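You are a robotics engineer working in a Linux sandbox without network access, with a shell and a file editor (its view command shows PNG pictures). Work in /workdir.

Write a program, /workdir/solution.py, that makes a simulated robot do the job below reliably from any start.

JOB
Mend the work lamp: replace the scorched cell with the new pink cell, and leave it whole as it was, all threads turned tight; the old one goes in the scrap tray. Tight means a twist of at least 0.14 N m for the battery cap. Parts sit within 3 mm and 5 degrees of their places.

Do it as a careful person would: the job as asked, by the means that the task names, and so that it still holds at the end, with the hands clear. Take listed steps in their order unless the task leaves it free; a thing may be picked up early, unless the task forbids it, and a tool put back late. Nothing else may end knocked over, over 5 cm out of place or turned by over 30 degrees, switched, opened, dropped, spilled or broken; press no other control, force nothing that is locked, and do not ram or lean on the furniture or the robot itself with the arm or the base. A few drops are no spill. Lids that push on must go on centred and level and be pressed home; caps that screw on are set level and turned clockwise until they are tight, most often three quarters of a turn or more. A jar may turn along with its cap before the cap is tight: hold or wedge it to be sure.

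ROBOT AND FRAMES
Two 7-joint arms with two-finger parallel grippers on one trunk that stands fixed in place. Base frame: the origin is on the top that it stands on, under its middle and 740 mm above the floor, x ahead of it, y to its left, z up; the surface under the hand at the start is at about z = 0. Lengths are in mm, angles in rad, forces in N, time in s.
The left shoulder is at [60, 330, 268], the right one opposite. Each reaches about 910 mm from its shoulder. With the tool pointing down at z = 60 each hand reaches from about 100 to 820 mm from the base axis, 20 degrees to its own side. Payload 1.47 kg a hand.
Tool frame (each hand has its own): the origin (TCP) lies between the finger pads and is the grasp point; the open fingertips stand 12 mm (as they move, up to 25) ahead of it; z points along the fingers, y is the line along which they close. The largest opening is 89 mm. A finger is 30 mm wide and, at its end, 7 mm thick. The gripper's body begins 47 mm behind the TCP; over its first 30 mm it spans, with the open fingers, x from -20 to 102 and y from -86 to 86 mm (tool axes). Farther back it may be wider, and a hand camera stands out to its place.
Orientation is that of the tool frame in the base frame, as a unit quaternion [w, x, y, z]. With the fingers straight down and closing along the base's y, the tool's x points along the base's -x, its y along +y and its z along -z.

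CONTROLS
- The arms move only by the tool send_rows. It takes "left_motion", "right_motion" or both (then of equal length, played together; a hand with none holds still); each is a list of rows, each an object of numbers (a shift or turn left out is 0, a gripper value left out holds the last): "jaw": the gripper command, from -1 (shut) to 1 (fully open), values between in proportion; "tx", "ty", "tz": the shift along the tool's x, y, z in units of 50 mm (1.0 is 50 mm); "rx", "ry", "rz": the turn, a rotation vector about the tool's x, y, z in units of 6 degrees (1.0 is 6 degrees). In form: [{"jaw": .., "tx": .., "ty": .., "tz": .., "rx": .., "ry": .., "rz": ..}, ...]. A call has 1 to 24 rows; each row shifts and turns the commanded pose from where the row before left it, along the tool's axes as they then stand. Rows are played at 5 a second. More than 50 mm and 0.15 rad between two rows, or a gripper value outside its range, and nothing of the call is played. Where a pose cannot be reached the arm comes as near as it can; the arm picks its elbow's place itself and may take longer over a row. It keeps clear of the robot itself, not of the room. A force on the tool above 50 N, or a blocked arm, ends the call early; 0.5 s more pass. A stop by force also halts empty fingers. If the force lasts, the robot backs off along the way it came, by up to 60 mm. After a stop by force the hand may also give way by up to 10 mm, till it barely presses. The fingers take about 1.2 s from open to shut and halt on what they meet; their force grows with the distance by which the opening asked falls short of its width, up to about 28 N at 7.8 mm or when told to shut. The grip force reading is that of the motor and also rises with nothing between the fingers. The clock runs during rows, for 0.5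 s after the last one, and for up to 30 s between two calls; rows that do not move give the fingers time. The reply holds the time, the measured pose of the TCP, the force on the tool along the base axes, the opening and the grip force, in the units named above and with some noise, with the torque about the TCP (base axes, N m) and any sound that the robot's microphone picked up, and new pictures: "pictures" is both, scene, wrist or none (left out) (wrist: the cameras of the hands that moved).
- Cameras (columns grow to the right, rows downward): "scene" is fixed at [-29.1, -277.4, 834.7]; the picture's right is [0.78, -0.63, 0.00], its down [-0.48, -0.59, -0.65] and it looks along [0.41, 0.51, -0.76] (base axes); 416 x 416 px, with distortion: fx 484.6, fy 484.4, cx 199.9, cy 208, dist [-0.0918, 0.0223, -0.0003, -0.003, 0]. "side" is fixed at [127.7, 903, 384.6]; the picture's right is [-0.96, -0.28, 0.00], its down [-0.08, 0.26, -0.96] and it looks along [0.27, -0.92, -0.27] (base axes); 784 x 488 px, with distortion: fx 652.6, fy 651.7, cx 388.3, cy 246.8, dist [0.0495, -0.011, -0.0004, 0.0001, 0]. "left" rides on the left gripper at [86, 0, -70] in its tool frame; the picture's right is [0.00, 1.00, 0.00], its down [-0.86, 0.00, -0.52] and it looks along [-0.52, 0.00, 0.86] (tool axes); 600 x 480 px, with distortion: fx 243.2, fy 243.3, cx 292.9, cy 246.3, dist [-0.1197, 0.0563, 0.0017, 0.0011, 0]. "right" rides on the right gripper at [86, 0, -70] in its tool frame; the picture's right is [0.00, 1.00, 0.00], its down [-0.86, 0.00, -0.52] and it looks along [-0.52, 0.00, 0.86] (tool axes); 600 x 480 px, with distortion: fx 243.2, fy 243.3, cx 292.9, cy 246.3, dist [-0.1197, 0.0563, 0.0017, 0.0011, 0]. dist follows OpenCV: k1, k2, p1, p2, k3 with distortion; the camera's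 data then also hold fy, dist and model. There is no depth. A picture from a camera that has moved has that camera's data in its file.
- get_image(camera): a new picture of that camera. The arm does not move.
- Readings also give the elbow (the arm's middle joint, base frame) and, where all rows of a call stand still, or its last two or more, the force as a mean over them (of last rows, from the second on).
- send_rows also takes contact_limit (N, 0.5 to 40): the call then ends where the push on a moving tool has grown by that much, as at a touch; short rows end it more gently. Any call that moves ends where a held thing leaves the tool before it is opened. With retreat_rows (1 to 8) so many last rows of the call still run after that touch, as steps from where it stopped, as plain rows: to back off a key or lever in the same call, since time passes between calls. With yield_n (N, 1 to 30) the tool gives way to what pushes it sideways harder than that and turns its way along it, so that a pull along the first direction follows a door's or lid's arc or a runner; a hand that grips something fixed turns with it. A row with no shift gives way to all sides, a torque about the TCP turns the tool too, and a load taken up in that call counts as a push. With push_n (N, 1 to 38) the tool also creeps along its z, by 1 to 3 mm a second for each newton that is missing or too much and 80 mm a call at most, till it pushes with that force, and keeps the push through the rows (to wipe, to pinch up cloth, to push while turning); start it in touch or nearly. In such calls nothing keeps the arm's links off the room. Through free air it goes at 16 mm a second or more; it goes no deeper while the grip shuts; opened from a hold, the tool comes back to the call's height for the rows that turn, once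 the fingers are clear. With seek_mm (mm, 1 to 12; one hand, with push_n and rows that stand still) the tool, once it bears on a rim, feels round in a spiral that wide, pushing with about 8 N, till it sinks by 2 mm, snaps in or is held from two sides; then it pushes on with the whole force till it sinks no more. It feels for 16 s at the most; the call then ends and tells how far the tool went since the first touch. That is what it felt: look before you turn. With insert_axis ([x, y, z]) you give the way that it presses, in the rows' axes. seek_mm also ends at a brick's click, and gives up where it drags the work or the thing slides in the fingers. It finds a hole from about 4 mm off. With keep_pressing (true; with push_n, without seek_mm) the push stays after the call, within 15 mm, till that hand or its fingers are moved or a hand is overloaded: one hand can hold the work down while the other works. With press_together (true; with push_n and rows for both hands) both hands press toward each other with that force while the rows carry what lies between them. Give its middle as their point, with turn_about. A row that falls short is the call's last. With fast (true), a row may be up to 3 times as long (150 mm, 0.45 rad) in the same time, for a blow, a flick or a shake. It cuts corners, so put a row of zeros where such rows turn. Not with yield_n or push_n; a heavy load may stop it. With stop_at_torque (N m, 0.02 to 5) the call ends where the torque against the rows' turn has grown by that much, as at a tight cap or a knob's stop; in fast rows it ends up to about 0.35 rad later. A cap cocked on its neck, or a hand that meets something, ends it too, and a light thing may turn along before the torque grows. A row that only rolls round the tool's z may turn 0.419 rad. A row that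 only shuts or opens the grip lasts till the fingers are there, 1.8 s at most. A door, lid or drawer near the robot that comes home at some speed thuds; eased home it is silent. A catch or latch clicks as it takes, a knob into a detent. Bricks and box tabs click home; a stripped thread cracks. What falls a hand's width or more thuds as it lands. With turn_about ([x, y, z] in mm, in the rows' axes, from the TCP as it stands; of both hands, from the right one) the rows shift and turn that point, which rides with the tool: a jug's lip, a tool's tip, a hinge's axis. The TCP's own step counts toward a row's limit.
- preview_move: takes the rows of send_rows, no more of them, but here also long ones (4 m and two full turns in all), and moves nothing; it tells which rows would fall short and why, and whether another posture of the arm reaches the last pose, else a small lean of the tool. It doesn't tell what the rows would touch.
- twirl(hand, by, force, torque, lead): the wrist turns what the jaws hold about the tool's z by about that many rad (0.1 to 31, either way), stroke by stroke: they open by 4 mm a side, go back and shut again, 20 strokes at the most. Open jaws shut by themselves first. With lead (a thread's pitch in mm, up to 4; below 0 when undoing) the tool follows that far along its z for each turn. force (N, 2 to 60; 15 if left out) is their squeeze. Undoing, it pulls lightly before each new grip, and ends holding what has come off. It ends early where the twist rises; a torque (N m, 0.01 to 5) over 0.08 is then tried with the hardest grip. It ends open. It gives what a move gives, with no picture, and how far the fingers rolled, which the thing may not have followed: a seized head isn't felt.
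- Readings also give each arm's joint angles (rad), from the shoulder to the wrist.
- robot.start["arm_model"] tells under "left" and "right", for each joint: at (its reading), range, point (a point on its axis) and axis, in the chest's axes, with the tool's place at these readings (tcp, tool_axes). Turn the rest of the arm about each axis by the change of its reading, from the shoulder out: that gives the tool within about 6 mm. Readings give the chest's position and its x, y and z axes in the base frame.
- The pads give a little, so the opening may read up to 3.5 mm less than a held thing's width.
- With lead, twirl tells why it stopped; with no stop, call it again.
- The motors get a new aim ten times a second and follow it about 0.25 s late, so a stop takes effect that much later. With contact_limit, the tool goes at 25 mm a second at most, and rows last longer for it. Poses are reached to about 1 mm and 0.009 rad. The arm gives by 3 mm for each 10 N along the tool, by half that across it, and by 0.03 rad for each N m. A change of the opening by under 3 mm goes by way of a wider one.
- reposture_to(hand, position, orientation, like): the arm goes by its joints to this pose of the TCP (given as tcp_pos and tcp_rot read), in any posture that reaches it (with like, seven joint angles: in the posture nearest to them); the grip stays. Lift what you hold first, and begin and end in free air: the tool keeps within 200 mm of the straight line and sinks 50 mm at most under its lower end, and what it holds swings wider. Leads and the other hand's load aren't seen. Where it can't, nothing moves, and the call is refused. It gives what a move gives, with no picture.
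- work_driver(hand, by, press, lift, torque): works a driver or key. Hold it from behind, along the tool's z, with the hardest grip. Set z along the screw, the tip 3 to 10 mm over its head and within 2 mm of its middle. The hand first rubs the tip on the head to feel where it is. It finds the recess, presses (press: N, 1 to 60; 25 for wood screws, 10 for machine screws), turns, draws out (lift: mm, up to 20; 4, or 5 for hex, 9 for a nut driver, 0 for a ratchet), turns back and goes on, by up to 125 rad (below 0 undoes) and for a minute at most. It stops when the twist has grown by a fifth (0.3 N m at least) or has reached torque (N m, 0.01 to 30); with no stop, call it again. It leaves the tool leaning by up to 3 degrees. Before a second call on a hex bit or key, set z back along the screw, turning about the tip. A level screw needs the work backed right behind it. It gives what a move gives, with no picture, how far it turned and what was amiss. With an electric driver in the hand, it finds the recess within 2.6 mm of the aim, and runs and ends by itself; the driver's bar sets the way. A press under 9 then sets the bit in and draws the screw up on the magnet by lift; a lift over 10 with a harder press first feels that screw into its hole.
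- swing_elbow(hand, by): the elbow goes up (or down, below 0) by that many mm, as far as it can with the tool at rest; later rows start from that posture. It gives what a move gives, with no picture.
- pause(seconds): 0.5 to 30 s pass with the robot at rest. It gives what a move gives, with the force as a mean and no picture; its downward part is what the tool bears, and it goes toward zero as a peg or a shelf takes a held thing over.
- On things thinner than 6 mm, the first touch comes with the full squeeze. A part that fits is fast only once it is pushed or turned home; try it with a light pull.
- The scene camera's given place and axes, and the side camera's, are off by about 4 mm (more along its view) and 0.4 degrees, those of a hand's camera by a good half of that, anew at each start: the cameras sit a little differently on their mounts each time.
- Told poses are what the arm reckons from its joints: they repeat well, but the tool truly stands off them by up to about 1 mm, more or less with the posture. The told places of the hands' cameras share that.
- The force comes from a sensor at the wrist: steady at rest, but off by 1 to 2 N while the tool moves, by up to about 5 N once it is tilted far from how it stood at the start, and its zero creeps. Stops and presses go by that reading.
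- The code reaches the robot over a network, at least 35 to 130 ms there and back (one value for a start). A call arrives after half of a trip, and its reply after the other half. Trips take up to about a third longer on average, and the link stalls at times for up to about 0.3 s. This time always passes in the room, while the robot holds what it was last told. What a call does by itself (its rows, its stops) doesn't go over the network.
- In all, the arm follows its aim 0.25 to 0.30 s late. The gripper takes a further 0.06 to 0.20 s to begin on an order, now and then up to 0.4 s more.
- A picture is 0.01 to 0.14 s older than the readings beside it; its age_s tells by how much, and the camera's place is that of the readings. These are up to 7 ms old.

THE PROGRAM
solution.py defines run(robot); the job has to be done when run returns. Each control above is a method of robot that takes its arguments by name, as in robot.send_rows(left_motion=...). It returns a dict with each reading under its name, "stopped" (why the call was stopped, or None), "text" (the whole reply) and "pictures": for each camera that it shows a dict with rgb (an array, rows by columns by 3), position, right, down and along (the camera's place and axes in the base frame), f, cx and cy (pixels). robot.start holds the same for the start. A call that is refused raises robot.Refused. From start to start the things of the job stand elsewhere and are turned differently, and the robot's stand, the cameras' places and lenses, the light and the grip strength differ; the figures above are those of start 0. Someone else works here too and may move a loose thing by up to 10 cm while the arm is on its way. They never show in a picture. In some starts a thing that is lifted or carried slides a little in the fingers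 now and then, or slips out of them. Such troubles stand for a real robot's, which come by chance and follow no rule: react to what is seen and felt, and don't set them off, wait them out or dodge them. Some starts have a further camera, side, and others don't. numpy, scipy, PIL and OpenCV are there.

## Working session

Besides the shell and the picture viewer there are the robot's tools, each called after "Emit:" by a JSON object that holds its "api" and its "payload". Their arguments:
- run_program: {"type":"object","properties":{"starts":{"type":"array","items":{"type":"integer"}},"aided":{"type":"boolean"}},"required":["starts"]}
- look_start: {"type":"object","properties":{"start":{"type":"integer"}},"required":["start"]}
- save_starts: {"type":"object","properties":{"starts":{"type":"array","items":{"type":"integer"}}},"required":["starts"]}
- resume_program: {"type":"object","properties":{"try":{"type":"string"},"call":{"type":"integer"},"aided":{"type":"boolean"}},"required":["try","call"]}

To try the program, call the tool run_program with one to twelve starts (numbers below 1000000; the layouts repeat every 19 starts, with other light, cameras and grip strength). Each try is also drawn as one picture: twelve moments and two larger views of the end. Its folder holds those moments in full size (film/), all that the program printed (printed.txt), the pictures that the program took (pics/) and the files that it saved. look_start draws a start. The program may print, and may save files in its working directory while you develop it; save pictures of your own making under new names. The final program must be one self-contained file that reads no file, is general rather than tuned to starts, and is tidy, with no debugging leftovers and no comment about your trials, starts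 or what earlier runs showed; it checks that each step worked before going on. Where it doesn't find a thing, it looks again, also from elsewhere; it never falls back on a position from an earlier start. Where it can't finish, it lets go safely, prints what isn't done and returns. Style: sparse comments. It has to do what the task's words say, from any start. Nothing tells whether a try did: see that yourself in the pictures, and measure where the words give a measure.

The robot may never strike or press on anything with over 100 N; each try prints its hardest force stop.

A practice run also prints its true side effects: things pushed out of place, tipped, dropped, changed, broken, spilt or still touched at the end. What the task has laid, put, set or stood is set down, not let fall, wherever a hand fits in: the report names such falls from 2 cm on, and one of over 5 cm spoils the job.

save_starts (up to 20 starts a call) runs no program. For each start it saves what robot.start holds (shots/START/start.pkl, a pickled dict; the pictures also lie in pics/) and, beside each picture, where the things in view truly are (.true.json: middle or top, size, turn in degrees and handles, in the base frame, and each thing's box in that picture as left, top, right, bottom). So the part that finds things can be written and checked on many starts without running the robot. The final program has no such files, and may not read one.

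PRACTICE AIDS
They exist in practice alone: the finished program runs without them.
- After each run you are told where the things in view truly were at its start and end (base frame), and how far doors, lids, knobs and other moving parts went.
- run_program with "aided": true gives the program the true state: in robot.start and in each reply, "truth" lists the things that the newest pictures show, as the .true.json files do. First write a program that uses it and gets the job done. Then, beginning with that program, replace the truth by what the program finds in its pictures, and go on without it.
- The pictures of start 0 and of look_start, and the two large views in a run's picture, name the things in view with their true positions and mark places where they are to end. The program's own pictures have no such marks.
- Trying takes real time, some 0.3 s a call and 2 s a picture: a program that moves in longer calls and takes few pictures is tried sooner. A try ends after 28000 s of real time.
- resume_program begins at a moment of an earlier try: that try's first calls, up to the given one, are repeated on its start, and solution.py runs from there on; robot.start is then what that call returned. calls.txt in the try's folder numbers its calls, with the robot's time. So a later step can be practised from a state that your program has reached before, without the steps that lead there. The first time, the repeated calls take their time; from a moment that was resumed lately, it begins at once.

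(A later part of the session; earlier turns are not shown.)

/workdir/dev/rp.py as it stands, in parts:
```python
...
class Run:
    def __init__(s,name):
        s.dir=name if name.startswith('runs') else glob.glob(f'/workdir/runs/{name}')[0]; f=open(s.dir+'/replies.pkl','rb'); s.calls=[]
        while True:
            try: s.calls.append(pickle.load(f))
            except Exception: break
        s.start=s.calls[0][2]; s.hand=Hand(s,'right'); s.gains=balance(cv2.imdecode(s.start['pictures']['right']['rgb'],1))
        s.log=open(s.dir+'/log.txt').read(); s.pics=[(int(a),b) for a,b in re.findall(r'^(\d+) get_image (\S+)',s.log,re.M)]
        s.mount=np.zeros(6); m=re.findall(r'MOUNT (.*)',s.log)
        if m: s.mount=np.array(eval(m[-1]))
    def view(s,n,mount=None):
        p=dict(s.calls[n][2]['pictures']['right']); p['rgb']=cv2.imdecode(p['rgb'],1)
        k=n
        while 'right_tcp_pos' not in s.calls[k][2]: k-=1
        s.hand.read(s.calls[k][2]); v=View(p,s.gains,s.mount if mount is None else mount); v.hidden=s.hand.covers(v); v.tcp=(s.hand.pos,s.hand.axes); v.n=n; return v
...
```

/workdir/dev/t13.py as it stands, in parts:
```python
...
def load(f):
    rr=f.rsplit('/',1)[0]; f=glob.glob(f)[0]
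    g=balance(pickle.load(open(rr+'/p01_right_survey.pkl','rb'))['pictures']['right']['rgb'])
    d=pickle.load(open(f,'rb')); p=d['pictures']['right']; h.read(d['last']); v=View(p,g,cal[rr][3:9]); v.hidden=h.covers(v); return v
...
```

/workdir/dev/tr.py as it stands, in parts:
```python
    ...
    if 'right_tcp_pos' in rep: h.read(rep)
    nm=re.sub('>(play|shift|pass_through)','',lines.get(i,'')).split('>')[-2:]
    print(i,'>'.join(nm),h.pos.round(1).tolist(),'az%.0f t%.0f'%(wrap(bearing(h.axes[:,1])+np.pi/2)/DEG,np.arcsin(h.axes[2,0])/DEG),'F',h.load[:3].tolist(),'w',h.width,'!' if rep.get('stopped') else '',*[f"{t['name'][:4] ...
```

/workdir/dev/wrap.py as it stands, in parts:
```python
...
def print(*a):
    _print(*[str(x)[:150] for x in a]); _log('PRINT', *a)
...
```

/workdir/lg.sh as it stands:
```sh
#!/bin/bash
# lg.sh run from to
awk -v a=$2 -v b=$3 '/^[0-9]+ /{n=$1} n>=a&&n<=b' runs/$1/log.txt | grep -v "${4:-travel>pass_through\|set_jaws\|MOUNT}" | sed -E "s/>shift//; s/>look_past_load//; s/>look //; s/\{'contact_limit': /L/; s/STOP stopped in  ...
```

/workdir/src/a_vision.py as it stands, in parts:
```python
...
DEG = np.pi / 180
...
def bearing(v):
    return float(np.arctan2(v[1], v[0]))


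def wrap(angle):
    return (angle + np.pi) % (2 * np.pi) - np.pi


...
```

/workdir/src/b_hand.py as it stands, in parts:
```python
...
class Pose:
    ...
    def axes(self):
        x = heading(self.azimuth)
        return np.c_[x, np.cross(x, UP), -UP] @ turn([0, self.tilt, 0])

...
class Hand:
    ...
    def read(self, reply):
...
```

Emit:
{"api": "run_program", "payload": {"starts": [49,50,51,52,53,54], "aided": true}}

```text
start 49: the program ran to its end; ended at 583 s after 378 calls; force stops 0; side effects: none; picture: runs/014_start49/film.png
truly, at the start (base frame, mm): pink cell middle [378.0, -243.0, 10.0], turned -1.0 degrees; battery cap middle [322.0, 20.0, 79.0], turned -90.0 degrees; scrap tin top [352.0, 217.0, 14.0], turned -90.0 degrees; work lamp middle [320.0, 42.0, 40.0], turned -90.0 degrees; scrap tray middle [352.0, 217.0, 25.0], turned -90.0 degrees; repair board middle [367.0, 42.0, 13.0], turned -90.0 degrees; blue t-shirt middle [329.0, -400.0, 25.0], its own corners (two of the hem, then the upper outer ends) [[328.0, -315.0, 2.0], [296.0, -399.0, 14.0], [429.0, -378.0, 1.0], [255.0, -385.0, 1.0]], the middle of its top edge [416.0, -467.0, 3.0], 19% lying open; work lamp leaflet middle [644.0, 130.0, 133.0], turned -91.0 degrees; teal t-shirt middle [590.0, -481.0, 25.0], its own corners (two of the hem, then the upper outer ends) [[504.0, -482.0, 2.0], [588.0, -514.0, 14.0], [568.0, -382.0, 1.0], [574.0, -554.0, 1.0]], the middle of its top edge [656.0, -394.0, 3.0], 19% lying open; folded t-shirt middle [317.0, 485.0, 52.0], turned -90.0 degrees; folded t-shirt middle [322.0, 480.0, 31.0], turned -89.0 degrees
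truly, at the end (base frame, mm): pink cell middle [321.0, 19.0, 53.0], turned 2.0 degrees; battery cap middle [431.0, 29.0, 25.0], turned -104.0 degrees; scorched cell middle [336.0, 210.0, 25.0], turned 30.0 degrees; scrap tin top [352.0, 217.0, 14.0], turned -90.0 degrees; repair board middle [367.0, 42.0, 13.0], turned -90.0 degrees; scrap tray middle [352.0, 217.0, 25.0], turned -90.0 degrees; work lamp middle [299.0, 22.0, 40.0], turned -14.0 degrees; work lamp leaflet middle [644.0, 130.0, 133.0], turned -91.0 degrees; folded t-shirt middle [317.0, 485.0, 52.0], turned -90.0 degrees; folded t-shirt middle [322.0, 480.0, 31.0], turned -89.0 degrees; folded t-shirt middle [325.0, 484.0, 10.0], turned -91.0 degrees
Setback: injected drop A
Setback: injected drop B
Setback: a pose is out of reach
Setback: injected drop C
Setback: injected drop D
Setback: a pose is out of reach
Setback: a pose is out of reach
Setback: row 1 steps farther than a row can; nothing moved
Setback: a pose is out of reach
Setback: row 1 steps farther than a row can; nothing moved
Setback: a pose is out of reach
Setback: row 1 steps farther than a row can; nothing moved
Setback: a pose is out of reach
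Setback: row 1 steps farther than a row can; nothing moved
Setback: a pose is out of reach
Setback: row 1 steps farther than a row can; nothing moved
Not done: screwing the cap back on tight; checking the scrap tray

start 50: the program ran to its end; ended at 1207 s after 743 calls; force stops 0; side effects: none; picture: runs/014_start50/film.png
truly, at the start (base frame, mm): pink cell middle [312.0, -206.0, 10.0], turned 177.0 degrees; battery cap middle [322.0, 70.0, 79.0], turned -90.0 degrees; scrap tin top [352.0, 267.0, 14.0], turned -90.0 degrees; work lamp middle [320.0, 92.0, 40.0], turned -90.0 degrees; scrap tray middle [352.0, 267.0, 25.0], turned -90.0 degrees; repair board middle [367.0, 92.0, 13.0], turned -90.0 degrees; blue t-shirt middle [329.0, -350.0, 25.0], its own corners (two of the hem, then the upper outer ends) [[328.0, -265.0, 2.0], [296.0, -349.0, 14.0], [429.0, -328.0, 1.0], [255.0, -335.0, 1.0]], the middle of its top edge [416.0, -417.0, 3.0], 19% lying open; work lamp leaflet middle [647.0, 176.0, 133.0], turned -89.0 degrees
truly, at the end (base frame, mm): pink cell middle [322.0, 68.0, 53.0], turned -40.0 degrees; battery cap middle [364.0, 39.0, 28.0], turned -110.0 degrees; scorched cell middle [349.0, 278.0, 24.0], turned 64.0 degrees; scrap tin top [352.0, 267.0, 14.0], turned -90.0 degrees; work lamp middle [301.0, 74.0, 40.0], turned -20.0 degrees; repair board middle [367.0, 92.0, 13.0], turned -90.0 degrees; scrap tray middle [352.0, 267.0, 25.0], turned -90.0 degrees; folded t-shirt middle [317.0, 535.0, 52.0], turned -90.0 degrees; work lamp leaflet middle [647.0, 176.0, 133.0], turned -89.0 degrees; folded t-shirt middle [322.0, 530.0, 31.0], turned -89.0 degrees; folded t-shirt middle [325.0, 534.0, 10.0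], turned -91.0 degrees; blue t-shirt middle [329.0, -350.0, 25.0], its own corners (two of the hem, then the upper outer ends) [[328.0, -265.0, 2.0], [296.0, -349.0, 14.0], [429.0, -328.0, 1.0], [255.0, -335.0, 1.0]], the middle of its top edge [416.0, -417.0, 3.0], 19% lying open
Setback: injected drop A
Setback: injected drop B
Setback: the scorched cell is no longer where it was
Setback: the scorched cell is not in sight
Setback: the scorched cell is not in sight
Setback: the scorched cell is not in sight
Setback: the scorched cell is not in sight
Setback: the scorched cell is not in sight
Setback: the scorched cell is not in sight
Setback: the scorched cell is not in sight
Setback: the scorched cell is not in sight
Setback: the scorched cell is not in sight
Setback: injected drop C
Setback: injected drop D
Setback: the battery cap is no longer where it was
Setback: the battery cap is no longer where it was
Setback: the battery cap is no longer where it was
Setback: the battery cap is no longer where it was
Setback: the battery cap is no longer where it was
Setback: the battery cap is no longer where it was
Setback: the battery cap is no longer where it was
Setback: the battery cap is no longer where it was
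Setback: the battery cap is no longer where it was
Setback: the battery cap is no longer where it was
Setback: the battery cap is no longer where it was
Not done: screwing the cap back on tight; checking the scrap tray

start 51: the program ran to its end; ended at 71 s after 75 calls; force stops 0; side effects: none; picture: runs/014_start51/film.png
truly, at the start (base frame, mm): pink cell middle [287.0, -188.0, 45.0], turned -141.0 degrees; battery cap middle [322.0, -80.0, 79.0], turned -90.0 degrees; scrap tin top [352.0, 117.0, 14.0], turned -90.0 degrees; work lamp leaflet middle [618.0, -116.0, 133.0], turned -89.0 degrees; scrap tray middle [352.0, 117.0, 25.0], turned -90.0 degrees; work lamp middle [320.0, -58.0, 40.0], turned -90.0 degrees; teal t-shirt middle [590.0, -581.0, 25.0], its own corners (two of the hem, then the upper outer ends) [[504.0, -582.0, 2.0], [588.0, -614.0, 14.0], [568.0, -482.0, 1.0], [574.0, -655.0, 1.0]], the middle of its top edge [656.0, -494.0, 3.0], 19% lying open; repair board middle [367.0, -58.0, 13.0], turned -90.0 degrees; blue t-shirt middle [329.0, -501.0, 25.0], its own corners (two of the hem, then the upper outer ends) [[328.0, -415.0, 2.0], [296.0, -499.0, 14.0], [428.0, -478.0, 1.0], [255.0, -485.0, 1.0]], the middle of its top edge [416.0, -567.0, 3.0], 19% lying open; folded t-shirt middle [318.0, 385.0, 52.0], turned -90.0 degrees; folded t-shirt middle [322.0, 380.0, 31.0], turned -89.0 degrees
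truly, at the end (base frame, mm): pink cell middle [287.0, -188.0, 45.0], turned -141.0 degrees; battery cap middle [322.0, -80.0, 79.0], turned -90.0 degrees; scrap tin top [352.0, 117.0, 14.0], turned -90.0 degrees; work lamp leaflet middle [618.0, -116.0, 133.0], turned -89.0 degrees; teal t-shirt middle [590.0, -581.0, 25.0], its own corners (two of the hem, then the upper outer ends) [[504.0, -582.0, 2.0], [588.0, -614.0, 14.0], [568.0, -482.0, 1.0], [574.0, -655.0, 1.0]], the middle of its top edge [656.0, -494.0, 3.0], 19% lying open; blue t-shirt middle [329.0, -501.0, 25.0], its own corners (two of the hem, then the upper outer ends) [[328.0, -415.0, 2.0], [296.0, -499.0, 14.0], [428.0, -478.0, 1.0], [255.0, -485.0, 1.0]], the middle of its top edge [416.0, -567.0, 3.0], 19% lying open; folded t-shirt middle [318.0, 385.0, 52.0], turned -90.0 degrees; folded t-shirt middle [322.0, 380.0, 31.0], turned -89.0 degrees; folded t-shirt middle [325.0, 384.0, 10.0], turned -91.0 degrees; repair board middle [367.0, -58.0, 13.0], turned -90.0 degrees; work lamp middle [320.0, -58.0, 40.0], turned -90.0 degrees; module holder middle [418.0, 816.0, 12.0], turned -90.0 degrees
Setback: a pose is out of reach
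Setback: a pose is out of reach
Setback: a pose is out of reach
Setback: a pose is out of reach
Setback: a pose is out of reach
Setback: a pose is out of reach
Setback: a pose is out of reach
Setback: a pose is out of reach
Setback: a pose is out of reach
Setback: a pose is out of reach
Setback: a pose is out of reach
Setback: a pose is out of reach
Not done: finding the lamp; finding the tray and the pink cell; taking the battery cap off; putting the scorched cell in the scrap tray; putting the p

start 52: the program ran to its end; ended at 771 s after 475 calls; force stops 2, the hardest at 53 N; side effects: none; picture: runs/014_start52/film.png
truly, at the start (base frame, mm): pink cell middle [296.0, -155.0, 45.0], turned 119.0 degrees; battery cap middle [322.0, -30.0, 79.0], turned -90.0 degrees; scrap tin top [352.0, 167.0, 14.0], turned -90.0 degrees; scrap tray middle [352.0, 167.0, 25.0], turned -90.0 degrees; work lamp leaflet middle [615.0, 59.0, 133.0], turned -87.0 degrees; work lamp middle [321.0, -8.0, 40.0], turned -90.0 degrees; repair board middle [367.0, -8.0, 13.0], turned -90.0 degrees; folded t-shirt middle [317.0, 435.0, 52.0], turned -90.0 degrees; folded t-shirt middle [322.0, 430.0, 31.0], turned -89.0 degrees; blue t-shirt middle [329.0, -450.0, 25.0], its own corners (two of the hem, then the upper outer ends) [[328.0, -365.0, 2.0], [296.0, -449.0, 14.0], [429.0, -428.0, 1.0], [255.0, -435.0, 1.0]], the middle of its top edge [416.0, -517.0, 3.0], 19% lying open; folded t-shirt middle [325.0, 434.0, 10.0], turned -91.0 degrees
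truly, at the end (base frame, mm): pink cell middle [324.0, -32.0, 53.0], turned 126.0 degrees; battery cap middle [325.0, -31.0, 79.0], turned -81.0 degrees; scorched cell middle [350.0, 168.0, 25.0], turned -149.0 degrees; scrap tin top [352.0, 163.0, 14.0], turned -90.0 degrees; scrap tray middle [352.0, 163.0, 25.0], turned -90.0 degrees; repair board middle [367.0, -7.0, 13.0], turned -90.0 degrees; work lamp middle [303.0, -29.0, 40.0], turned -10.0 degrees; work lamp leaflet middle [633.0, 153.0, 133.0], turned -84.0 degrees; folded t-shirt middle [317.0, 435.0, 52.0], turned -90.0 degrees; folded t-shirt middle [322.0, 430.0, 31.0], turned -89.0 degrees; folded t-shirt middle [325.0, 434.0, 10.0], turned -91.0 degrees
Setback: injected drop A
Setback: injected drop B
Setback: injected drop C
Setback: injected drop D
Setback: stopped in row 13 (right hand): the force on the tool passed its limit at 50 N (the readings are from after the stop); the commanded pose is 
Setback: stopped in row 12 (right hand): the force on the tool passed its limit at 53 N (the readings are from after the stop); the commanded pose is 
Setback: the battery cap cannot be stood up
The lamp is mended.

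start 53: the program ran to its end; ended at 549 s after 314 calls; force stops 0; side effects: none; picture: runs/014_start53/film.png
truly, at the start (base frame, mm): pink cell middle [301.0, -101.0, 45.0], turned -99.0 degrees; battery cap middle [322.0, 70.0, 79.0], turned -90.0 degrees; scrap tin top [352.0, 267.0, 14.0], turned -90.0 degrees; scrap tray middle [352.0, 267.0, 25.0], turned -90.0 degrees; work lamp middle [320.0, 92.0, 40.0], turned -90.0 degrees; work lamp leaflet middle [614.0, 0.0, 133.0], turned -91.0 degrees; folded t-shirt middle [318.0, 535.0, 52.0], turned -90.0 degrees; repair board middle [367.0, 92.0, 13.0], turned -90.0 degrees; folded t-shirt middle [322.0, 530.0, 31.0], turned -89.0 degrees; folded t-shirt middle [325.0, 534.0, 10.0], turned -91.0 degrees; blue t-shirt middle [329.0, -351.0, 25.0], its own corners (two of the hem, then the upper outer ends) [[328.0, -265.0, 2.0], [296.0, -349.0, 14.0], [428.0, -328.0, 1.0], [255.0, -335.0, 1.0]], the middle of its top edge [416.0, -417.0, 3.0], 19% lying open
truly, at the end (base frame, mm): pink cell middle [301.0, -101.0, 45.0], turned -99.0 degrees; battery cap middle [344.0, -34.0, 27.0], turned 42.0 degrees; scorched cell middle [323.0, 71.0, 53.0], turned -89.0 degrees; scrap tin top [352.0, 267.0, 14.0], turned -90.0 degrees; work lamp leaflet middle [527.0, 317.0, 62.0], turned -83.0 degrees; repair board middle [367.0, 92.0, 13.0], turned -90.0 degrees; scrap tray middle [352.0, 267.0, 25.0], turned -90.0 degrees; work lamp middle [321.0, 93.0, 40.0], turned -89.0 degrees; folded t-shirt middle [317.0, 535.0, 51.0], turned -90.0 degrees; folded t-shirt middle [322.0, 530.0, 31.0], turned -89.0 degrees; folded t-shirt middle [325.0, 534.0, 10.0], turned -91.0 degrees
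Setback: injected drop A
Setback: a pose is out of reach
Setback: a pose is out of reach
Setback: a pose is out of reach
Setback: a pose is out of reach
Setback: a pose is out of reach
Setback: a pose is out of reach
Setback: a pose is out of reach
Setback: a pose is out of reach
Setback: a pose is out of reach
Setback: a pose is out of reach
Setback: a pose is out of reach
Not done: taking the battery cap off; putting the scorched cell in the scrap tray; putting the pink cell in the lamp; screwing the cap back on tight;

start 54: the program ran to its end; ended at 326 s after 198 calls; force stops 0; side effects: none; picture: runs/014_start54/film.png
truly, at the start (base frame, mm): pink cell middle [249.0, -139.0, 45.0], turned -17.0 degrees; battery cap middle [272.0, 20.0, 79.0], turned -90.0 degrees; scrap tin top [302.0, 217.0, 14.0], turned -90.0 degrees; work lamp leaflet middle [551.0, -33.0, 133.0], turned -90.0 degrees; scrap tray middle [302.0, 217.0, 25.0], turned -90.0 degrees; work lamp middle [270.0, 42.0, 40.0], turned -90.0 degrees; repair board middle [317.0, 42.0, 13.0], turned -90.0 degrees; blue t-shirt middle [279.0, -401.0, 25.0], its own corners (two of the hem, then the upper outer ends) [[278.0, -315.0, 2.0], [246.0, -399.0, 14.0], [378.0, -378.0, 1.0], [205.0, -385.0, 1.0]], the middle of its top edge [366.0, -467.0, 3.0], 19% lying open; folded t-shirt middle [268.0, 485.0, 52.0], turned -90.0 degrees; folded t-shirt middle [272.0, 480.0, 31.0], turned -89.0 degrees
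truly, at the end (base frame, mm): pink cell middle [249.0, -139.0, 45.0], turned -17.0 degrees; battery cap middle [412.0, 32.0, 28.0], turned -54.0 degrees; scorched cell middle [273.0, 20.0, 53.0], turned -89.0 degrees; scrap tin top [302.0, 217.0, 14.0], turned -90.0 degrees; folded t-shirt middle [268.0, 485.0, 52.0], turned -90.0 degrees; folded t-shirt middle [272.0, 480.0, 31.0], turned -89.0 degrees; folded t-shirt middle [275.0, 484.0, 10.0], turned -91.0 degrees; scrap tray middle [302.0, 217.0, 25.0], turned -90.0 degrees; work lamp middle [271.0, 42.0, 40.0], turned -89.0 degrees; repair board middle [317.0, 42.0, 13.0], turned -90.0 degrees
Setback: injected drop A
Setback: a pose is out of reach
Setback: a pose is out of reach
Setback: a pose is out of reach
Setback: a pose is out of reach
Setback: a pose is out of reach
Setback: a pose is out of reach
Setback: a pose is out of reach
Setback: a pose is out of reach
Setback: a pose is out of reach
Setback: a pose is out of reach
Setback: a pose is out of reach
Not done: taking the battery cap off; putting the scorched cell in the scrap tray; putting the pink cell in the lamp; screwing the cap back on tight;
```

```bash
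cd /workdir && W=230 ./lg.sh 014_start51 1 22 "  T \|MOUNT"; cat dev/joints.py
```

```text
1 clear_left_hand>pass_through>play [552.7 -348.1 272.2] az -180.0 t -0.1 F [0.1 0.1 0.0] T [-0.01 0.02 -0.01] w 88.9 
2 IMG study_lamp
 = find_lamp None
3 study_lamp>search_lamp>surveys>look>travel>pass_through>play [525.9 -342.0 270.9] az -132.5 t -0.1 F [0.4 0.0 -0.3] T [0.01 0.05 0.0] w 88.9 
4 study_lamp>search_lamp>surveys>look>travel>pass_through>play [525.9 -342.0 271.1] az -132.6 t 0.3 F [0.0 0.0 -0.2] T [0.0 -0.01 -0.01] w 88.9 
PRINT Setback: a pose is out of reach
5 let_go>wait {'seconds': 1.0} [525.9 -342.0 271.1] az -132.6 t 0.1 F [0.1 0.0 -0.1] T [0.0 0.01 0.0] w 88.9 
6 let_go>set_jaws [525.9 -342.0 271.1] az -132.6 t 0.1 F [0.1 0.0 -0.1] T [0.0 0.01 0.0] w 88.9 
7 let_go>play [525.9 -342.0 271.1] az -132.6 t 0.1 F [0.1 0.0 0.0] T [0.0 0.01 0.0] w 88.9 
8 IMG study_lamp
 = find_lamp None
9 study_lamp>search_lamp>surveys>look>travel>pass_through>play [525.9 -342.0 271.1] az -132.6 t 0.1 F [0.1 -0.1 -0.3] T [0.0 0.01 0.0] w 88.9 
10 study_lamp>search_lamp>surveys>look>travel>pass_through>play [525.3 -340.9 270.1] az -132.5 t -0.0 F [0.0 0.0 -0.3] T [-0.01 0.0 0.0] w 88.9 
PRINT Setback: a pose is out of reach
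11 let_go>wait {'seconds': 1.0} [525.6 -341.7 270.3] az -132.6 t 0.1 F [0.2 0.1 -0.3] T [-0.02 0.01 -0.01] w 88.9 
12 let_go>set_jaws [525.6 -341.7 270.3] az -132.6 t 0.1 F [0.0 -0.1 -0.3] T [0.0 0.0 -0.01] w 88.9 
13 let_go>play [525.6 -341.7 270.3] az -132.6 t 0.1 F [0.0 0.0 -0.3] T [-0.01 0.0 -0.01] w 88.9 
14 let_go>unwind>play [524.9 -341.1 320.4] az -132.6 t 0.1 F [0.1 0.1 -0.1] T [-0.01 0.01 0.0] w 88.9 
15 let_go>unwind {'hand': 'right' 'position': [552.7 -348.1 272.3] 'orientation': [0.001 0.0 1.0 0.0] 'like': [1.791 -0.628 -1.489 1.813 -0.635 1.422 -2.71]} [552.7 -347.8 272.2] az -179.9 t 0.1 F [0.2 -0.1 -0.3] T [0.0 0.03 0.0] 
16 IMG study_lamp
 = find_lamp None
17 study_lamp>search_lamp>surveys>look>travel>pass_through>play [525.7 -341.6 270.6] az -132.7 t -0.0 F [0.2 -0.1 -0.4] T [0.02 0.02 0.0] w 88.9 
18 study_lamp>search_lamp>surveys>look>travel>pass_through>play [525.7 -341.6 270.8] az -132.8 t -0.0 F [0.2 0.0 -0.3] T [0.0 0.02 0.0] w 88.9 
PRINT Setback: a pose is out of reach
19 let_go>wait {'seconds': 1.0} [525.7 -341.6 270.8] az -132.8 t -0.0 F [0.1 -0.2 -0.3] T [0.02 0.02 0.0] w 88.9 
20 let_go>set_jaws [525.7 -341.6 270.7] az -132.8 t -0.0 F [0.2 -0.1 -0.4] T [0.01 0.03 0.0] w 88.9 
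21 let_go>play [525.7 -341.6 270.8] az -132.8 t -0.0 F [0.2 -0.1 -0.3] T [0.0 0.02 0.0] w 88.9 
22 IMG study_lamp
 = find_lamp None
__name__='x'; exec(open('/workdir/dev/rp.py').read())
for d in [x for a in sys.argv[1:] for x in sorted(glob.glob('runs/'+a))]:
    r=Run(d); J=np.array([c[2]['right_joint angles']+c[2]['right_elbow'] for c in r.calls if 'right_elbow' in c[2]]); print(d[-3:],J.min(0).round(1).tolist(),J.max(0).round(1).tolist())
```

View /workdir/runs/014_start53/film.png

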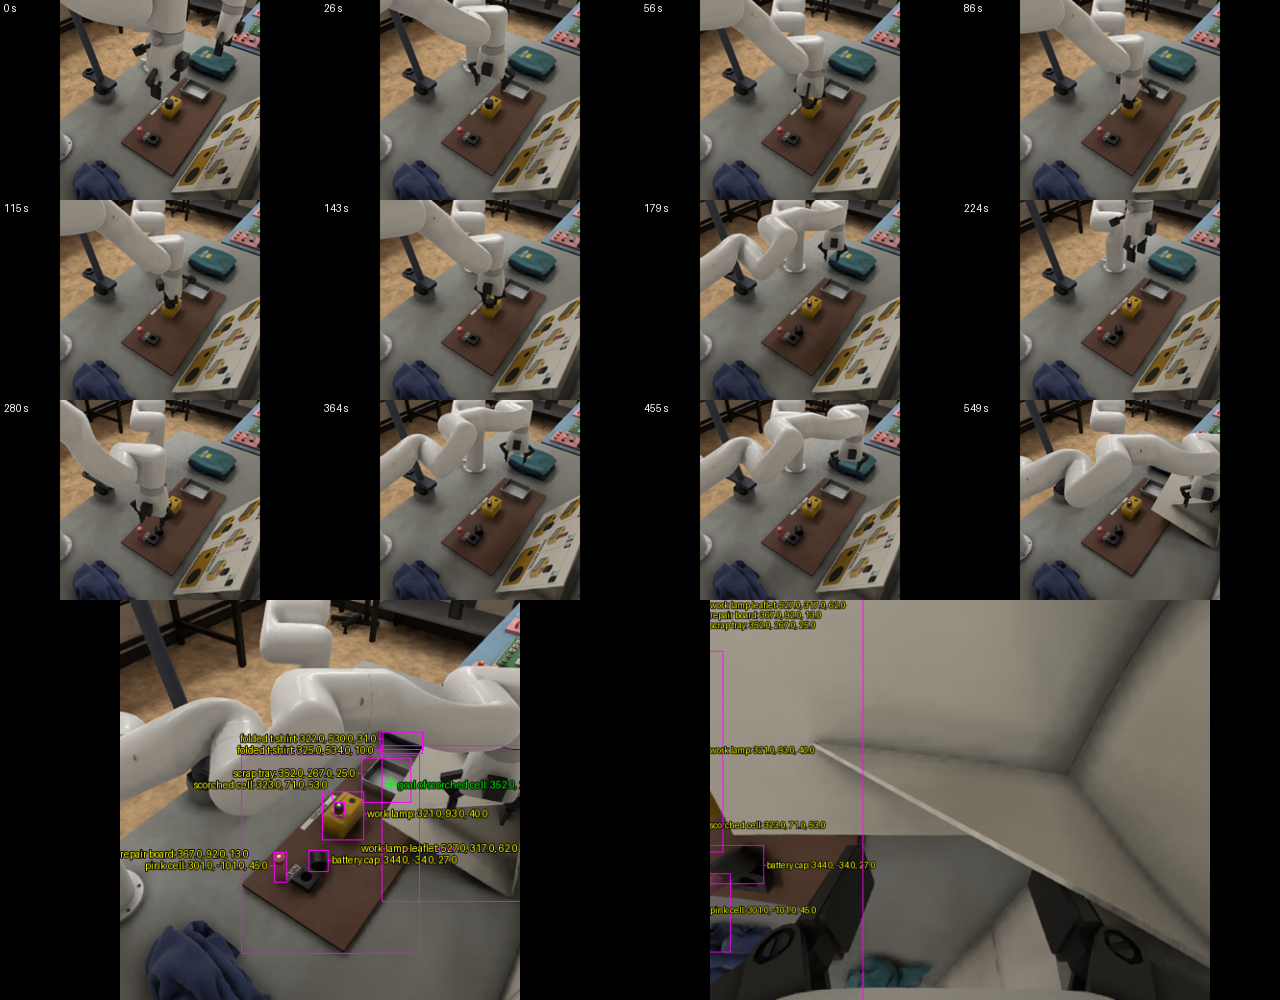

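```bash
cd /workdir && for s in 49 50 52 53 54; do echo == $s; grep "DROP" runs/014_start$s/log.txt | cut -c1-250; done; python - <<'E'
__name__='x'; exec(open('/workdir/dev/rp.py').read())
for s in (49,50,52):
    r=Run(f'014_start{s}'); last=None
    lines={int(l.split()[0]):l.split()[2] for l in r.log.split('\n') if re.match(r'\d+ ',l)}
    for i,(n,k,rep) in enumerate(r.calls):
        for t in rep.get('truth') or []:
            if t['name']=='work lamp':
                if last is None or abs(t['yaw']-last)>4: print(s,i,lines.get(i),t['centre'],t['yaw'],rep.get('right_torque')); last=t['yaw']
E
ls shots | tr '\n' ' '
```

```text
== 49
DROPS {'A': 4, 'B': 8, 'C': 8, 'D': 10}
PRINT DROP A [370.6, -24.0, 99.8] 0.0 [('pink cell', [378.0, -243.0, 10.0], 90), ('battery cap', [322.0, 20.0, 83.0], 0)]
PRINT DROP B [336.0, 124.7, 139.6] 0.0 [('pink cell', [378.0, -243.0, 10.0], 90), ('battery cap', [400.0, -50.0, 25.0], 0), ('scorched cell', [326.0, 66.0, 45.0], 0)]
PRINT DROP C [355.0, -32.0, 149.2] 0.0 [('pink cell', [391.0, -88.0, 45.0], 0), ('battery cap', [400.0, -50.0, 25.0], 0)]
PRINT DROP D [320.3, 18.2, 155.6] 0.0 [('pink cell', [321.0, 19.0, 53.0], 0), ('battery cap', [376.0, -35.0, 25.0], 180), ('scorched cell', [336.0, 210.0, 25.0], 90)]
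== 50
DROPS {'A': 4, 'B': 8, 'C': 8, 'D': 10}
PRINT DROP A [372.6, 24.1, 102.0] 0.0 [('pink cell', [312.0, -206.0, 10.0], 90), ('battery cap', [322.0, 70.0, 83.0], 0)]
PRINT DROP B [336.6, 173.9, 139.5] 0.0 [('pink cell', [312.0, -206.0, 10.0], 90), ('battery cap', [398.0, -1.0, 25.0], 0), ('scorched cell', [298.0, 146.0, 21.0], 90)]
PRINT DROP C [356.9, 17.0, 149.2] 0.0 [('pink cell', [397.0, -34.0, 45.0], 0), ('battery cap', [398.0, -1.0, 25.0], 0)]
PRINT DROP D [321.1, 66.8, 155.3] 0.0 [('pink cell', [322.0, 68.0, 53.0], 0), ('battery cap', [364.0, 39.0, 28.0], 90), ('scorched cell', [349.0, 278.0, 24.0], 90)]
== 52
DROPS {'A': 4, 'B': 8, 'C': 8, 'D': 10}
PRINT DROP A [384.3, -36.3, 97.8] 0.0 [('pink cell', [296.0, -155.0, 45.0], 0), ('battery cap', [322.0, -30.0, 83.0], 0)]
PRINT DROP B [323.9, -28.8, 157.8] 0.0 [('pink cell', [296.0, -155.0, 45.0], 0), ('battery cap', [418.0, -39.0, 25.0], 0), ('scorched cell', [323.0, -30.0, 53.0], 0)]
PRINT DROP C [320.6, -42.2, 157.6] 0.0 [('pink cell', [314.0, -81.0, 45.0], 0), ('battery cap', [418.0, -39.0, 25.0], 0), ('scorched cell', [350.0, 168.0, 25.0], 90)]
PRINT DROP D [322.8, -30.5, 154.7] 0.0 [('pink cell', [323.0, -31.0, 53.0], 0), ('battery cap', [384.0, -41.0, 25.0], 180), ('scorched cell', [350.0, 168.0, 25.0], 90)]
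== 53
DROPS {'A': 4, 'B': 8, 'C': 8, 'D': 10}
PRINT DROP A [383.1, 63.5, 96.6] 0.0 [('pink cell', [301.0, -101.0, 45.0], 0), ('battery cap', [344.0, -34.0, 27.0], 90)]
== 54
DROPS {'A': 4, 'B': 8, 'C': 8, 'D': 10}
PRINT DROP A [334.4, 13.8, 94.9] 0.0 [('pink cell', [249.0, -139.0, 45.0], 0), ('battery cap', [412.0, 32.0, 28.0], 90)]
49 0 None [320.0, 42.0, 40.0] -90.0 [0.0, 0.0, 0.0]
49 102 remove_cap>unscrew_cap>turn_cap>screw>shift>play [309.0, 40.0, 40.0] -63.0 [0.11, 0.05, -0.22]
49 103 remove_cap>unscrew_cap>turn_cap>screw>shift>play [300.0, 24.0, 40.0] -15.0 [0.09, 0.05, -0.33]
50 0 None [320.0, 92.0, 40.0] -90.0 [0.0, 0.0, 0.0]
50 99 remove_cap>unscrew_cap>turn_cap>screw>shift>play [320.0, 91.0, 40.0] -85.0 [0.04, 0.08, -0.11]
50 101 remove_cap>unscrew_cap>turn_cap>screw>shift>play [314.0, 89.0, 40.0] -70.0 [-0.1, 0.14, -0.34]
50 102 remove_cap>unscrew_cap>turn_cap>screw>shift>play [303.0, 75.0, 40.0] -21.0 [0.09, 0.05, -0.22]
52 0 None [321.0, -8.0, 40.0] -90.0 [0.0, 0.0, 0.0]
52 99 remove_cap>unscrew_cap>turn_cap>screw>shift>play [317.0, -9.0, 40.0] -81.0 [-0.18, 0.12, -0.29]
52 101 remove_cap>unscrew_cap>turn_cap>screw>shift>play [311.0, -12.0, 40.0] -60.0 [-0.03, 0.05, -0.4]
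52 102 remove_cap>unscrew_cap>turn_cap>screw>shift>play [302.0, -26.0, 40.0] -11.0 [-0.19, 0.13, -0.32]
0 1 10 11 12 13 14 15 16 17 18 2 3 4 5 6 7 8 9 
```

```bash
cd /workdir && cat > dev/tr2.py <<'E'
__name__='x'; exec(open('dev/rp.py').read())
r=Run(sys.argv[1]); h=r.hand
lines={int(l.split()[0]):l.split()[2] for l in r.log.split('\n') if re.match(r'\d+ ',l)}
for i in range(int(sys.argv[2]),min(int(sys.argv[3])+1,len(r.calls))):
    n,k,rep=r.calls[i]
    if 'right_tcp_pos' in rep: h.read(rep)
    nm=re.sub('>(play|shift|pass_through)','',lines.get(i,'')).split('>')[-2:]
    print(i,'>'.join(nm),h.pos.round(1).tolist(),'az%.0f'%(wrap(bearing(h.axes[:,1])+np.pi/2)/DEG),'F',h.load[2],'T',h.load[5],'w',h.width,'!' if rep.get('stopped') else '',*[f"{t['name'][:4]}{[int(x) for x in t['centre']]}/{t['yaw']:.0f}/{t['tilt']}" for t in rep.get('truth') or [] if t['name'] in ('work lamp','battery cap') ])
E
python dev/tr2.py 014_start49 78 112; echo; python dev/tr2.py 014_start52 96 106
```

```text
78 turn_cap>screw [321.4, 21.2, 101.7] az103 F 9.2 T 0.0 w 34.4  batt[322, 20, 83]/-69/0 work[320, 42, 40]/-89/0
79 turn_cap>screw [321.1, 21.2, 101.7] az153 F 9.8 T -0.01 w 34.4  batt[322, 21, 83]/-19/0 work[320, 42, 40]/-89/0
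80 cap_lifts>screw [320.9, 20.5, 101.8] az153 F 0.0 T -0.01 w 34.4  batt[321, 20, 83]/-19/0 work[320, 42, 40]/-89/0
81 unscrew_cap>cap_lifts [320.7, 20.4, 104.8] az153 F -0.4 T 0.0 w 34.4  batt[321, 20, 86]/-19/0 work[320, 42, 40]/-89/0
82 set_down>travel [320.7, 20.3, 128.5] az153 F -0.1 T -0.01 w 34.4  batt[321, 20, 110]/-19/0 work[320, 42, 40]/-89/0
83 set_down>travel [370.6, -24.0, 99.8] az170 F 0.0 T 0.0 w 0.0 ! batt[322, 20, 83]/-3/0 work[320, 42, 40]/-89/0
84 let_go>wait [370.6, -24.0, 99.8] az170 F -0.2 T 0.0 w 0.0  batt[322, 20, 83]/-3/0 work[320, 42, 40]/-89/0
85 let_go>set_jaws [370.6, -23.9, 99.8] az170 F -0.2 T 0.0 w 40.0  batt[322, 20, 83]/-3/0 work[320, 42, 40]/-89/0
86 let_go [369.8, -23.8, 140.5] az170 F -0.2 T -0.01 w 40.0  batt[322, 20, 83]/-3/0 work[320, 42, 40]/-89/0
87 look>travel [350.9, 21.5, 140.7] az-180 F -0.2 T -0.01 w 40.0  batt[322, 20, 83]/-3/0 work[320, 42, 40]/-89/0
88 look_at_lamp>look [350.9, 21.5, 140.7] az-180 F -0.2 T -0.01 w 40.0  batt[322, 20, 83]/-3/0 work[320, 42, 40]/-89/0
89 grip>set_jaws [350.7, 21.0, 140.5] az180 F 0.0 T 0.0 w 52.8  batt[322, 20, 83]/-3/0 work[320, 42, 40]/-89/0
90 grip>travel [332.3, 20.6, 140.3] az10 F 0.0 T -0.01 w 52.8  batt[322, 20, 83]/-3/0 work[320, 42, 40]/-89/0
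91 grip>travel [320.8, 20.2, 140.1] az-97 F -0.2 T 0.0 w 52.8  batt[322, 20, 83]/-3/0 work[320, 42, 40]/-89/0
92 grip>travel [320.6, 20.2, 137.9] az-97 F 0.1 T -0.01 w 52.8  batt[322, 20, 83]/-3/0 work[320, 42, 40]/-89/0
93 grip>look [320.6, 20.2, 137.9] az-97 F 0.1 T -0.01 w 52.8  batt[322, 20, 83]/-3/0 work[320, 42, 40]/-89/0
94 grip>feel [320.6, 20.1, 105.1] az-97 F 0.0 T -0.01 w 52.8  batt[322, 20, 83]/-3/0 work[320, 42, 40]/-89/0
95 grip>feel [321.1, 20.9, 103.2] az-97 F -0.1 T 0.0 w 52.8  batt[322, 20, 83]/-3/0 work[320, 42, 40]/-89/0
96 shut_on>set_jaws [321.4, 20.9, 103.4] az-97 F 0.0 T 0.0 w 34.9  batt[322, 20, 83]/-3/0 work[320, 42, 40]/-89/0
97 turn_cap>screw [321.4, 20.8, 103.3] az-97 F 13.8 T -0.03 w 34.9  batt[322, 20, 83]/-3/0 work[320, 42, 40]/-89/0
98 turn_cap>screw [321.4, 20.9, 103.1] az-93 F 12.1 T -0.3 w 34.9  batt[322, 20, 83]/-1/0 work[320, 42, 40]/-89/0
99 turn_cap>screw [321.4, 20.6, 101.7] az-85 F 11.0 T -0.21 w 34.9  batt[322, 20, 83]/-1/0 work[320, 42, 40]/-89/0
100 turn_cap>screw [320.6, 21.0, 100.1] az-71 F 8.6 T -0.32 w 34.0  batt[321, 20, 83]/2/0 work[318, 42, 40]/-86/0
101 turn_cap>screw [320.6, 21.1, 100.1] az-71 F 10.5 T -0.23 w 34.0  batt[321, 20, 83]/2/0 work[318, 42, 40]/-86/0
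102 turn_cap>screw [319.5, 21.7, 99.8] az-47 F 11.3 T -0.22 w 34.0  batt[320, 21, 83]/25/0 work[309, 40, 40]/-63/0
103 turn_cap>screw [320.4, 20.2, 99.3] az3 F 7.3 T -0.33 w 34.4  batt[321, 20, 83]/74/0 work[300, 24, 40]/-15/0
104 cap_lifts>screw [320.2, 19.8, 99.3] az3 F 0.5 T -0.07 w 34.4  batt[321, 19, 83]/74/0 work[300, 23, 40]/-14/0
105 unscrew_cap>cap_lifts [320.2, 20.2, 103.6] az3 F -0.3 T 0.0 w 34.4  batt[321, 20, 87]/74/0 work[299, 22, 40]/-14/0
106 set_down>travel [320.1, 20.3, 129.7] az3 F -0.5 T 0.0 w 34.4  batt[321, 20, 114]/74/0 work[299, 22, 40]/-14/0
107 set_down>travel [394.6, -44.3, 58.5] az166 F -0.3 T 0.0 w 33.6  batt[394, -45, 42]/-120/0 work[299, 22, 40]/-14/0
108 set_down>travel [400.6, -49.6, 58.4] az179 F -0.1 T -0.01 w 33.6  batt[400, -50, 42]/-106/0 work[299, 22, 40]/-14/0
109 set_down>feel [400.3, -50.0, 40.6] az179 F 0.6 T -0.01 w 33.6 ! batt[400, -50, 25]/-106/0 work[299, 22, 40]/-14/0
110 release>set_jaws [400.2, -50.0, 40.5] az179 F 0.1 T 0.0 w 49.1  batt[400, -50, 25]/-106/0 work[299, 22, 40]/-14/0
111 set_down>release [400.5, -49.5, 72.4] az180 F -0.2 T 0.0 w 49.1  batt[400, -50, 25]/-106/0 work[299, 22, 40]/-14/0
112 look>travel [399.4, -49.9, 139.7] az180 F -0.3 T -0.01 w 49.1  batt[400, -50, 25]/-106/0 work[299, 22, 40]/-14/0

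96 turn_cap>screw [321.9, -29.2, 102.2] az-101 F 14.5 T 0.01 w 34.9  batt[322, -30, 83]/-14/0 work[320, -8, 40]/-89/0
97 turn_cap>screw [321.9, -29.0, 102.0] az-97 F 13.9 T -0.24 w 34.9  batt[322, -30, 83]/-12/0 work[320, -8, 40]/-89/0
98 turn_cap>screw [322.0, -28.1, 101.2] az-89 F 11.8 T -0.22 w 34.0  batt[322, -30, 83]/-12/0 work[320, -8, 40]/-89/0
99 turn_cap>screw [321.9, -28.6, 100.6] az-76 F 8.0 T -0.29 w 34.0  batt[322, -31, 83]/-3/0 work[317, -9, 40]/-81/0
100 turn_cap>screw [321.9, -28.6, 100.6] az-75 F 13.6 T -0.24 w 34.0  batt[322, -31, 83]/-3/0 work[317, -9, 40]/-81/0
101 turn_cap>screw [322.5, -28.2, 99.9] az-52 F 12.1 T -0.4 w 34.4  batt[324, -30, 83]/18/0 work[311, -12, 40]/-60/0
102 turn_cap>screw [321.7, -29.1, 99.5] az-2 F 8.3 T -0.32 w 34.9  batt[324, -29, 83]/66/0 work[302, -26, 40]/-11/0
103 cap_lifts>screw [321.3, -29.4, 100.4] az-1 F -0.1 T 0.0 w 34.9  batt[324, -29, 84]/66/0 work[302, -27, 41]/-11/0
104 unscrew_cap>cap_lifts [320.9, -29.5, 104.0] az-1 F 0.1 T 0.01 w 34.9  batt[323, -30, 88]/66/0 work[302, -27, 40]/-11/0
105 set_down>travel [320.7, -29.5, 122.6] az-1 F 0.3 T 0.01 w 34.9  batt[323, -30, 106]/66/0 work[302, -27, 40]/-11/0
106 set_down>travel [412.1, -38.7, 58.9] az165 F 0.3 T 0.01 w 34.9  batt[410, -38, 43]/-128/0 work[302, -27, 40]/-11/0
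```

```bash
cd /workdir && cat > dev/tr3.py <<'E'
__name__='x'; exec(open('dev/rp.py').read())
r=Run(sys.argv[1]); h=r.hand
L=r.log.split('\n'); lines={}; extra={}; cur=0
for l in L:
    if re.match(r'\d+ ',l): cur=int(l.split()[0]); lines[cur]=l.split()[2]
    elif l.startswith(('PRINT','REFUSED')) or '=' in l[:8]: extra.setdefault(cur,[]).append(re.sub(' +',' ',l)[:150])
a=sys.argv[2]
if not a.isdigit(): a=[k for k,v in extra.items() if any('DROP '+a in x for x in v)][0]
a=int(a); last=None
for i in range(a,min(a+int(sys.argv[3])+1,len(r.calls))):
    n,k,rep=r.calls[i]
    if 'right_tcp_pos' in rep: h.read(rep)
    nm=[x for x in lines.get(i,'').split('>') if x not in('play','shift','pass_through','look')][-2:]
    tr=[f"{t['name'][:4]}{[int(x) for x in t['centre']]}/{t['tilt']}" for t in rep.get('truth') or [] if any(t['name'].endswith(w) or t['name'].startswith(w) for w in sys.argv[4:]) and 'centre' in t]
    s='' if tr==last or not tr else ' '.join(tr); last=tr or last
    if n=='get_image': print(i,'IMG',s)
    else: print(i,'>'.join(nm),h.pos.round().astype(int).tolist(),'az%.0f t%.0f'%(wrap(bearing(h.axes[:,1])+np.pi/2)/DEG,np.arcsin(h.axes[2,0])/DEG),'F%.0f'%np.linalg.norm(h.load[:3]),'w%.0f'%h.width,'j',h.joints[[2,4,5,6]].round(1).tolist(),'!' if rep.get('stopped') else '',s)
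    for x in extra.get(i,[]): print('   ',x)
E
python dev/tr3.py 014_start49 D 62 batt leaflet
```

```text
281 bring_over_neck>travel [400, -50, 70] az180 t-0 F1 w34 j [0.1, -0.0, 0.6, -2.4]  batt[400, -51, 51]/0 work[644, 130, 133]/0
    PRINT DROP D [320.3, 18.2, 155.6] 0.0 [('pink cell', [321.0, 19.0, 53.0], 0), ('battery cap', [376.0, -35.0, 25.0], 180), ('scorched cell', [336.0, 21
282 bring_over_neck>travel [320, 18, 156] az-180 t-0 F0 w0 j [0.2, 0.0, 0.9, -2.2] ! batt[376, -35, 25]/180 work[644, 130, 133]/0
    PRINT Setback: injected drop D
283 let_go>wait [320, 18, 156] az-180 t-0 F0 w0 j [0.2, 0.0, 0.9, -2.2]  
284 let_go>set_jaws [320, 18, 156] az-180 t-0 F0 w40 j [0.2, 0.0, 0.9, -2.2]  
285 let_go [320, 18, 156] az-180 t-0 F1 w40 j [0.2, 0.0, 0.9, -2.2]  
286 look_at_lamp>travel [320, 18, 193] az-180 t0 F1 w40 j [0.2, 0.0, 1.0, -2.2]  
287 look_at_lamp>travel [351, 19, 193] az-180 t0 F1 w40 j [0.2, 0.0, 1.0, -2.3]  
288 look_at_lamp>travel [351, 19, 140] az-180 t-0 F1 w40 j [0.2, -0.0, 0.8, -2.3]  
289 IMG 
     = find_lamp [<neck[320.09 18.49 10. ] -13.9> #102 #67] 0.1s
290 inspect>travel [350, 18, 193] az-180 t-0 F1 w40 j [0.2, 0.0, 1.0, -2.3]  
291 inspect>travel [320, 19, 212] az105 t0 F1 w40 j [0.3, 0.0, 1.0, -0.9]  
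292 IMG 
293 inspect>travel [320, 19, 212] az180 t-0 F1 w40 j [0.2, 0.0, 1.0, -2.2]  
294 IMG 
     = measure_part None 0.0s
295 surveys>travel [320, 18, 320] az180 t-0 F1 w40 j [0.1, 0.0, 1.4, -2.2]  
296 IMG 
     = spot_parts [<battery cap c[376.17 -33.58 22.5 ] a[0. 0. 1.] low 8.0> <battery cap c[ 342. -124.03 25.5 ] a[-0.4 0.91 0. ] low 8.1> <battery cap c[3
297 inspect>travel [376, -33, 140] az105 t0 F1 w40 j [0.1, 0.0, 0.8, -1.1]  
298 IMG 
299 inspect>travel [376, -34, 140] az-180 t0 F1 w40 j [0.1, 0.0, 0.8, -2.4]  
300 IMG 
     = measure_part <battery cap c[376.33 -35. 21.52] a[-0. -0. -1.] low 7.0> 0.4s
301 grip>set_jaws [376, -34, 141] az-180 t-0 F0 w53 j [0.1, 0.0, 0.8, -2.4]  
302 grip>travel [376, -34, 76] az-180 t0 F1 w53 j [0.1, -0.0, 0.6, -2.4]  
303 IMG 
304 grip>feel [376, -34, 44] az-180 t-0 F1 w53 j [0.1, -0.0, 0.5, -2.4]  
305 grip>feel [376, -35, 41] az-180 t-0 F1 w53 j [0.1, -0.0, 0.5, -2.4]  
306 shut_on>set_jaws [376, -35, 41] az-180 t0 F0 w35 j [0.1, -0.0, 0.5, -2.4]  batt[376, -36, 25]/180 work[644, 130, 133]/0
307 set_down>travel [376, -35, 68] az-180 t-0 F1 w35 j [0.1, -0.0, 0.6, -2.4]  batt[376, -36, 52]/180 work[644, 130, 133]/0
308 set_down>travel [410, 7, 58] az10 t0 F1 w35 j [-0.3, 0.2, 0.7, 0.5]  batt[411, 6, 42]/180 work[644, 130, 133]/0
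309 set_down>travel [430, 30, 59] az-90 t-0 F1 w34 j [-0.6, 0.4, 0.7, 2.1]  batt[431, 29, 43]/180 work[644, 130, 133]/0
310 set_down>feel [430, 30, 41] az-90 t-0 F1 w34 j [-0.6, 0.4, 0.7, 2.1] ! batt[431, 29, 25]/180 work[644, 130, 133]/0
311 release>set_jaws [430, 30, 41] az-90 t-0 F1 w49 j [-0.6, 0.4, 0.7, 2.1]  
312 set_down>release [430, 30, 73] az-90 t-0 F1 w49 j [-0.6, 0.4, 0.8, 2.1]  
313 inspect>travel [430, 30, 140] az-90 t-0 F1 w49 j [-0.7, 0.2, 0.9, 2.2]  
314 inspect>travel [430, 30, 140] az77 t0 F0 w49 j [-0.2, 0.1, 0.9, -0.6]  
315 inspect>travel [430, 30, 140] az105 t-0 F0 w49 j [-0.2, 0.1, 0.9, -1.1]  
316 IMG 
317 inspect>travel [430, 30, 140] az180 t0 F0 w49 j [-0.0, 0.0, 0.9, -2.4]  
318 IMG 
     = measure_part <battery cap c[430.26 29.85 22.09] a[-0. -0. -1.] low 7.6> 0.3s
319 grip>set_jaws [430, 30, 140] az180 t0 F1 w53 j [-0.0, 0.0, 0.9, -2.4]  
320 grip>travel [431, 61, 140] az10 t0 F0 w53 j [-0.4, 0.2, 0.9, 0.5]  
321 grip>travel [430, 78, 139] az-90 t50 F2 w53 j [-0.7, 0.0, 2.1, 2.3]  
322 grip>travel [429, 80, 87] az-90 t51 F2 w53 j [-0.6, 0.0, 2.1, 2.4]  
    PRINT Setback: a pose is out of reach
323 let_go>wait [429, 80, 87] az-90 t51 F2 w53 j [-0.6, 0.0, 2.1, 2.4]  
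324 let_go>set_jaws [429, 80, 87] az-90 t51 F2 w59 j [-0.6, 0.0, 2.1, 2.4]  
325 let_go [428, 78, 140] az-90 t50 F2 w59 j [-0.6, 0.0, 2.2, 2.3]  
326 look_at_lamp>travel [430, 80, 140] az-90 t43 F2 w59 j [-0.6, 0.1, 2.3, 2.4]  
327 look_at_lamp>travel [422, 109, 111] az32 t-16 F2 w59 j [-0.4, -0.0, 2.1, 0.5]  
    PRINT Setback: a pose is out of reach
328 let_go>wait [422, 109, 111] az31 t-16 F2 w59 j [-0.4, -0.0, 2.1, 0.5]  
329 let_go>set_jaws [422, 109, 111] az31 t-16 F2 w65 j [-0.4, -0.0, 2.1, 0.5]  
330 let_go [422, 107, 140] az31 t-16 F2 w65 j [-0.4, -0.0, 2.1, 0.4]  
    REFUSED send_rows row 1 steps farther than a row can; nothing moved
    PRINT Setback: row 1 steps farther than a row can; nothing moved
331 let_go>wait [422, 107, 140] az31 t-16 F2 w65 j [-0.4, -0.0, 2.1, 0.4]  
332 let_go>set_jaws [422, 107, 140] az31 t-16 F2 w71 j [-0.4, -0.0, 2.1, 0.4]  
333 let_go [422, 107, 140] az31 t-16 F2 w71 j [-0.4, -0.0, 2.1, 0.4]  
334 look_at_lamp>keep_elbow_up [422, 107, 140] az31 t-16 F2 w71 j [-0.5, -0.0, 2.1, 0.4]  
335 IMG 
     = find_lamp None 0.0s
336 surveys>travel [423, 107, 139] az31 t-16 F2 w71 j [-0.5, -0.0, 2.1, 0.4]  
    PRINT Setback: a pose is out of reach
337 let_go>wait [423, 107, 139] az31 t-16 F2 w71 j [-0.5, -0.0, 2.1, 0.4]  
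338 let_go>set_jaws [423, 107, 139] az31 t-16 F2 w77 j [-0.5, -0.0, 2.1, 0.4]  
339 let_go [422, 107, 140] az31 t-16 F2 w77 j [-0.5, -0.0, 2.1, 0.4]  
    REFUSED send_rows row 1 steps farther than a row can; nothing moved
    PRINT Setback: row 1 steps farther than a row can; nothing moved
340 let_go>wait [422, 107, 140] az31 t-16 F2 w77 j [-0.5, -0.0, 2.1, 0.4]  
341 let_go>set_jaws [422, 107, 140] az31 t-16 F2 w83 j [-0.5, -0.0, 2.1, 0.4]  
342 let_go [422, 107, 140] az31 t-16 F2 w83 j [-0.5, -0.0, 2.1, 0.4]  
343 look_at_lamp>keep_elbow_up [422, 107, 140] az31 t-16 F2 w83 j [-0.5, -0.0, 2.1, 0.4]  
```

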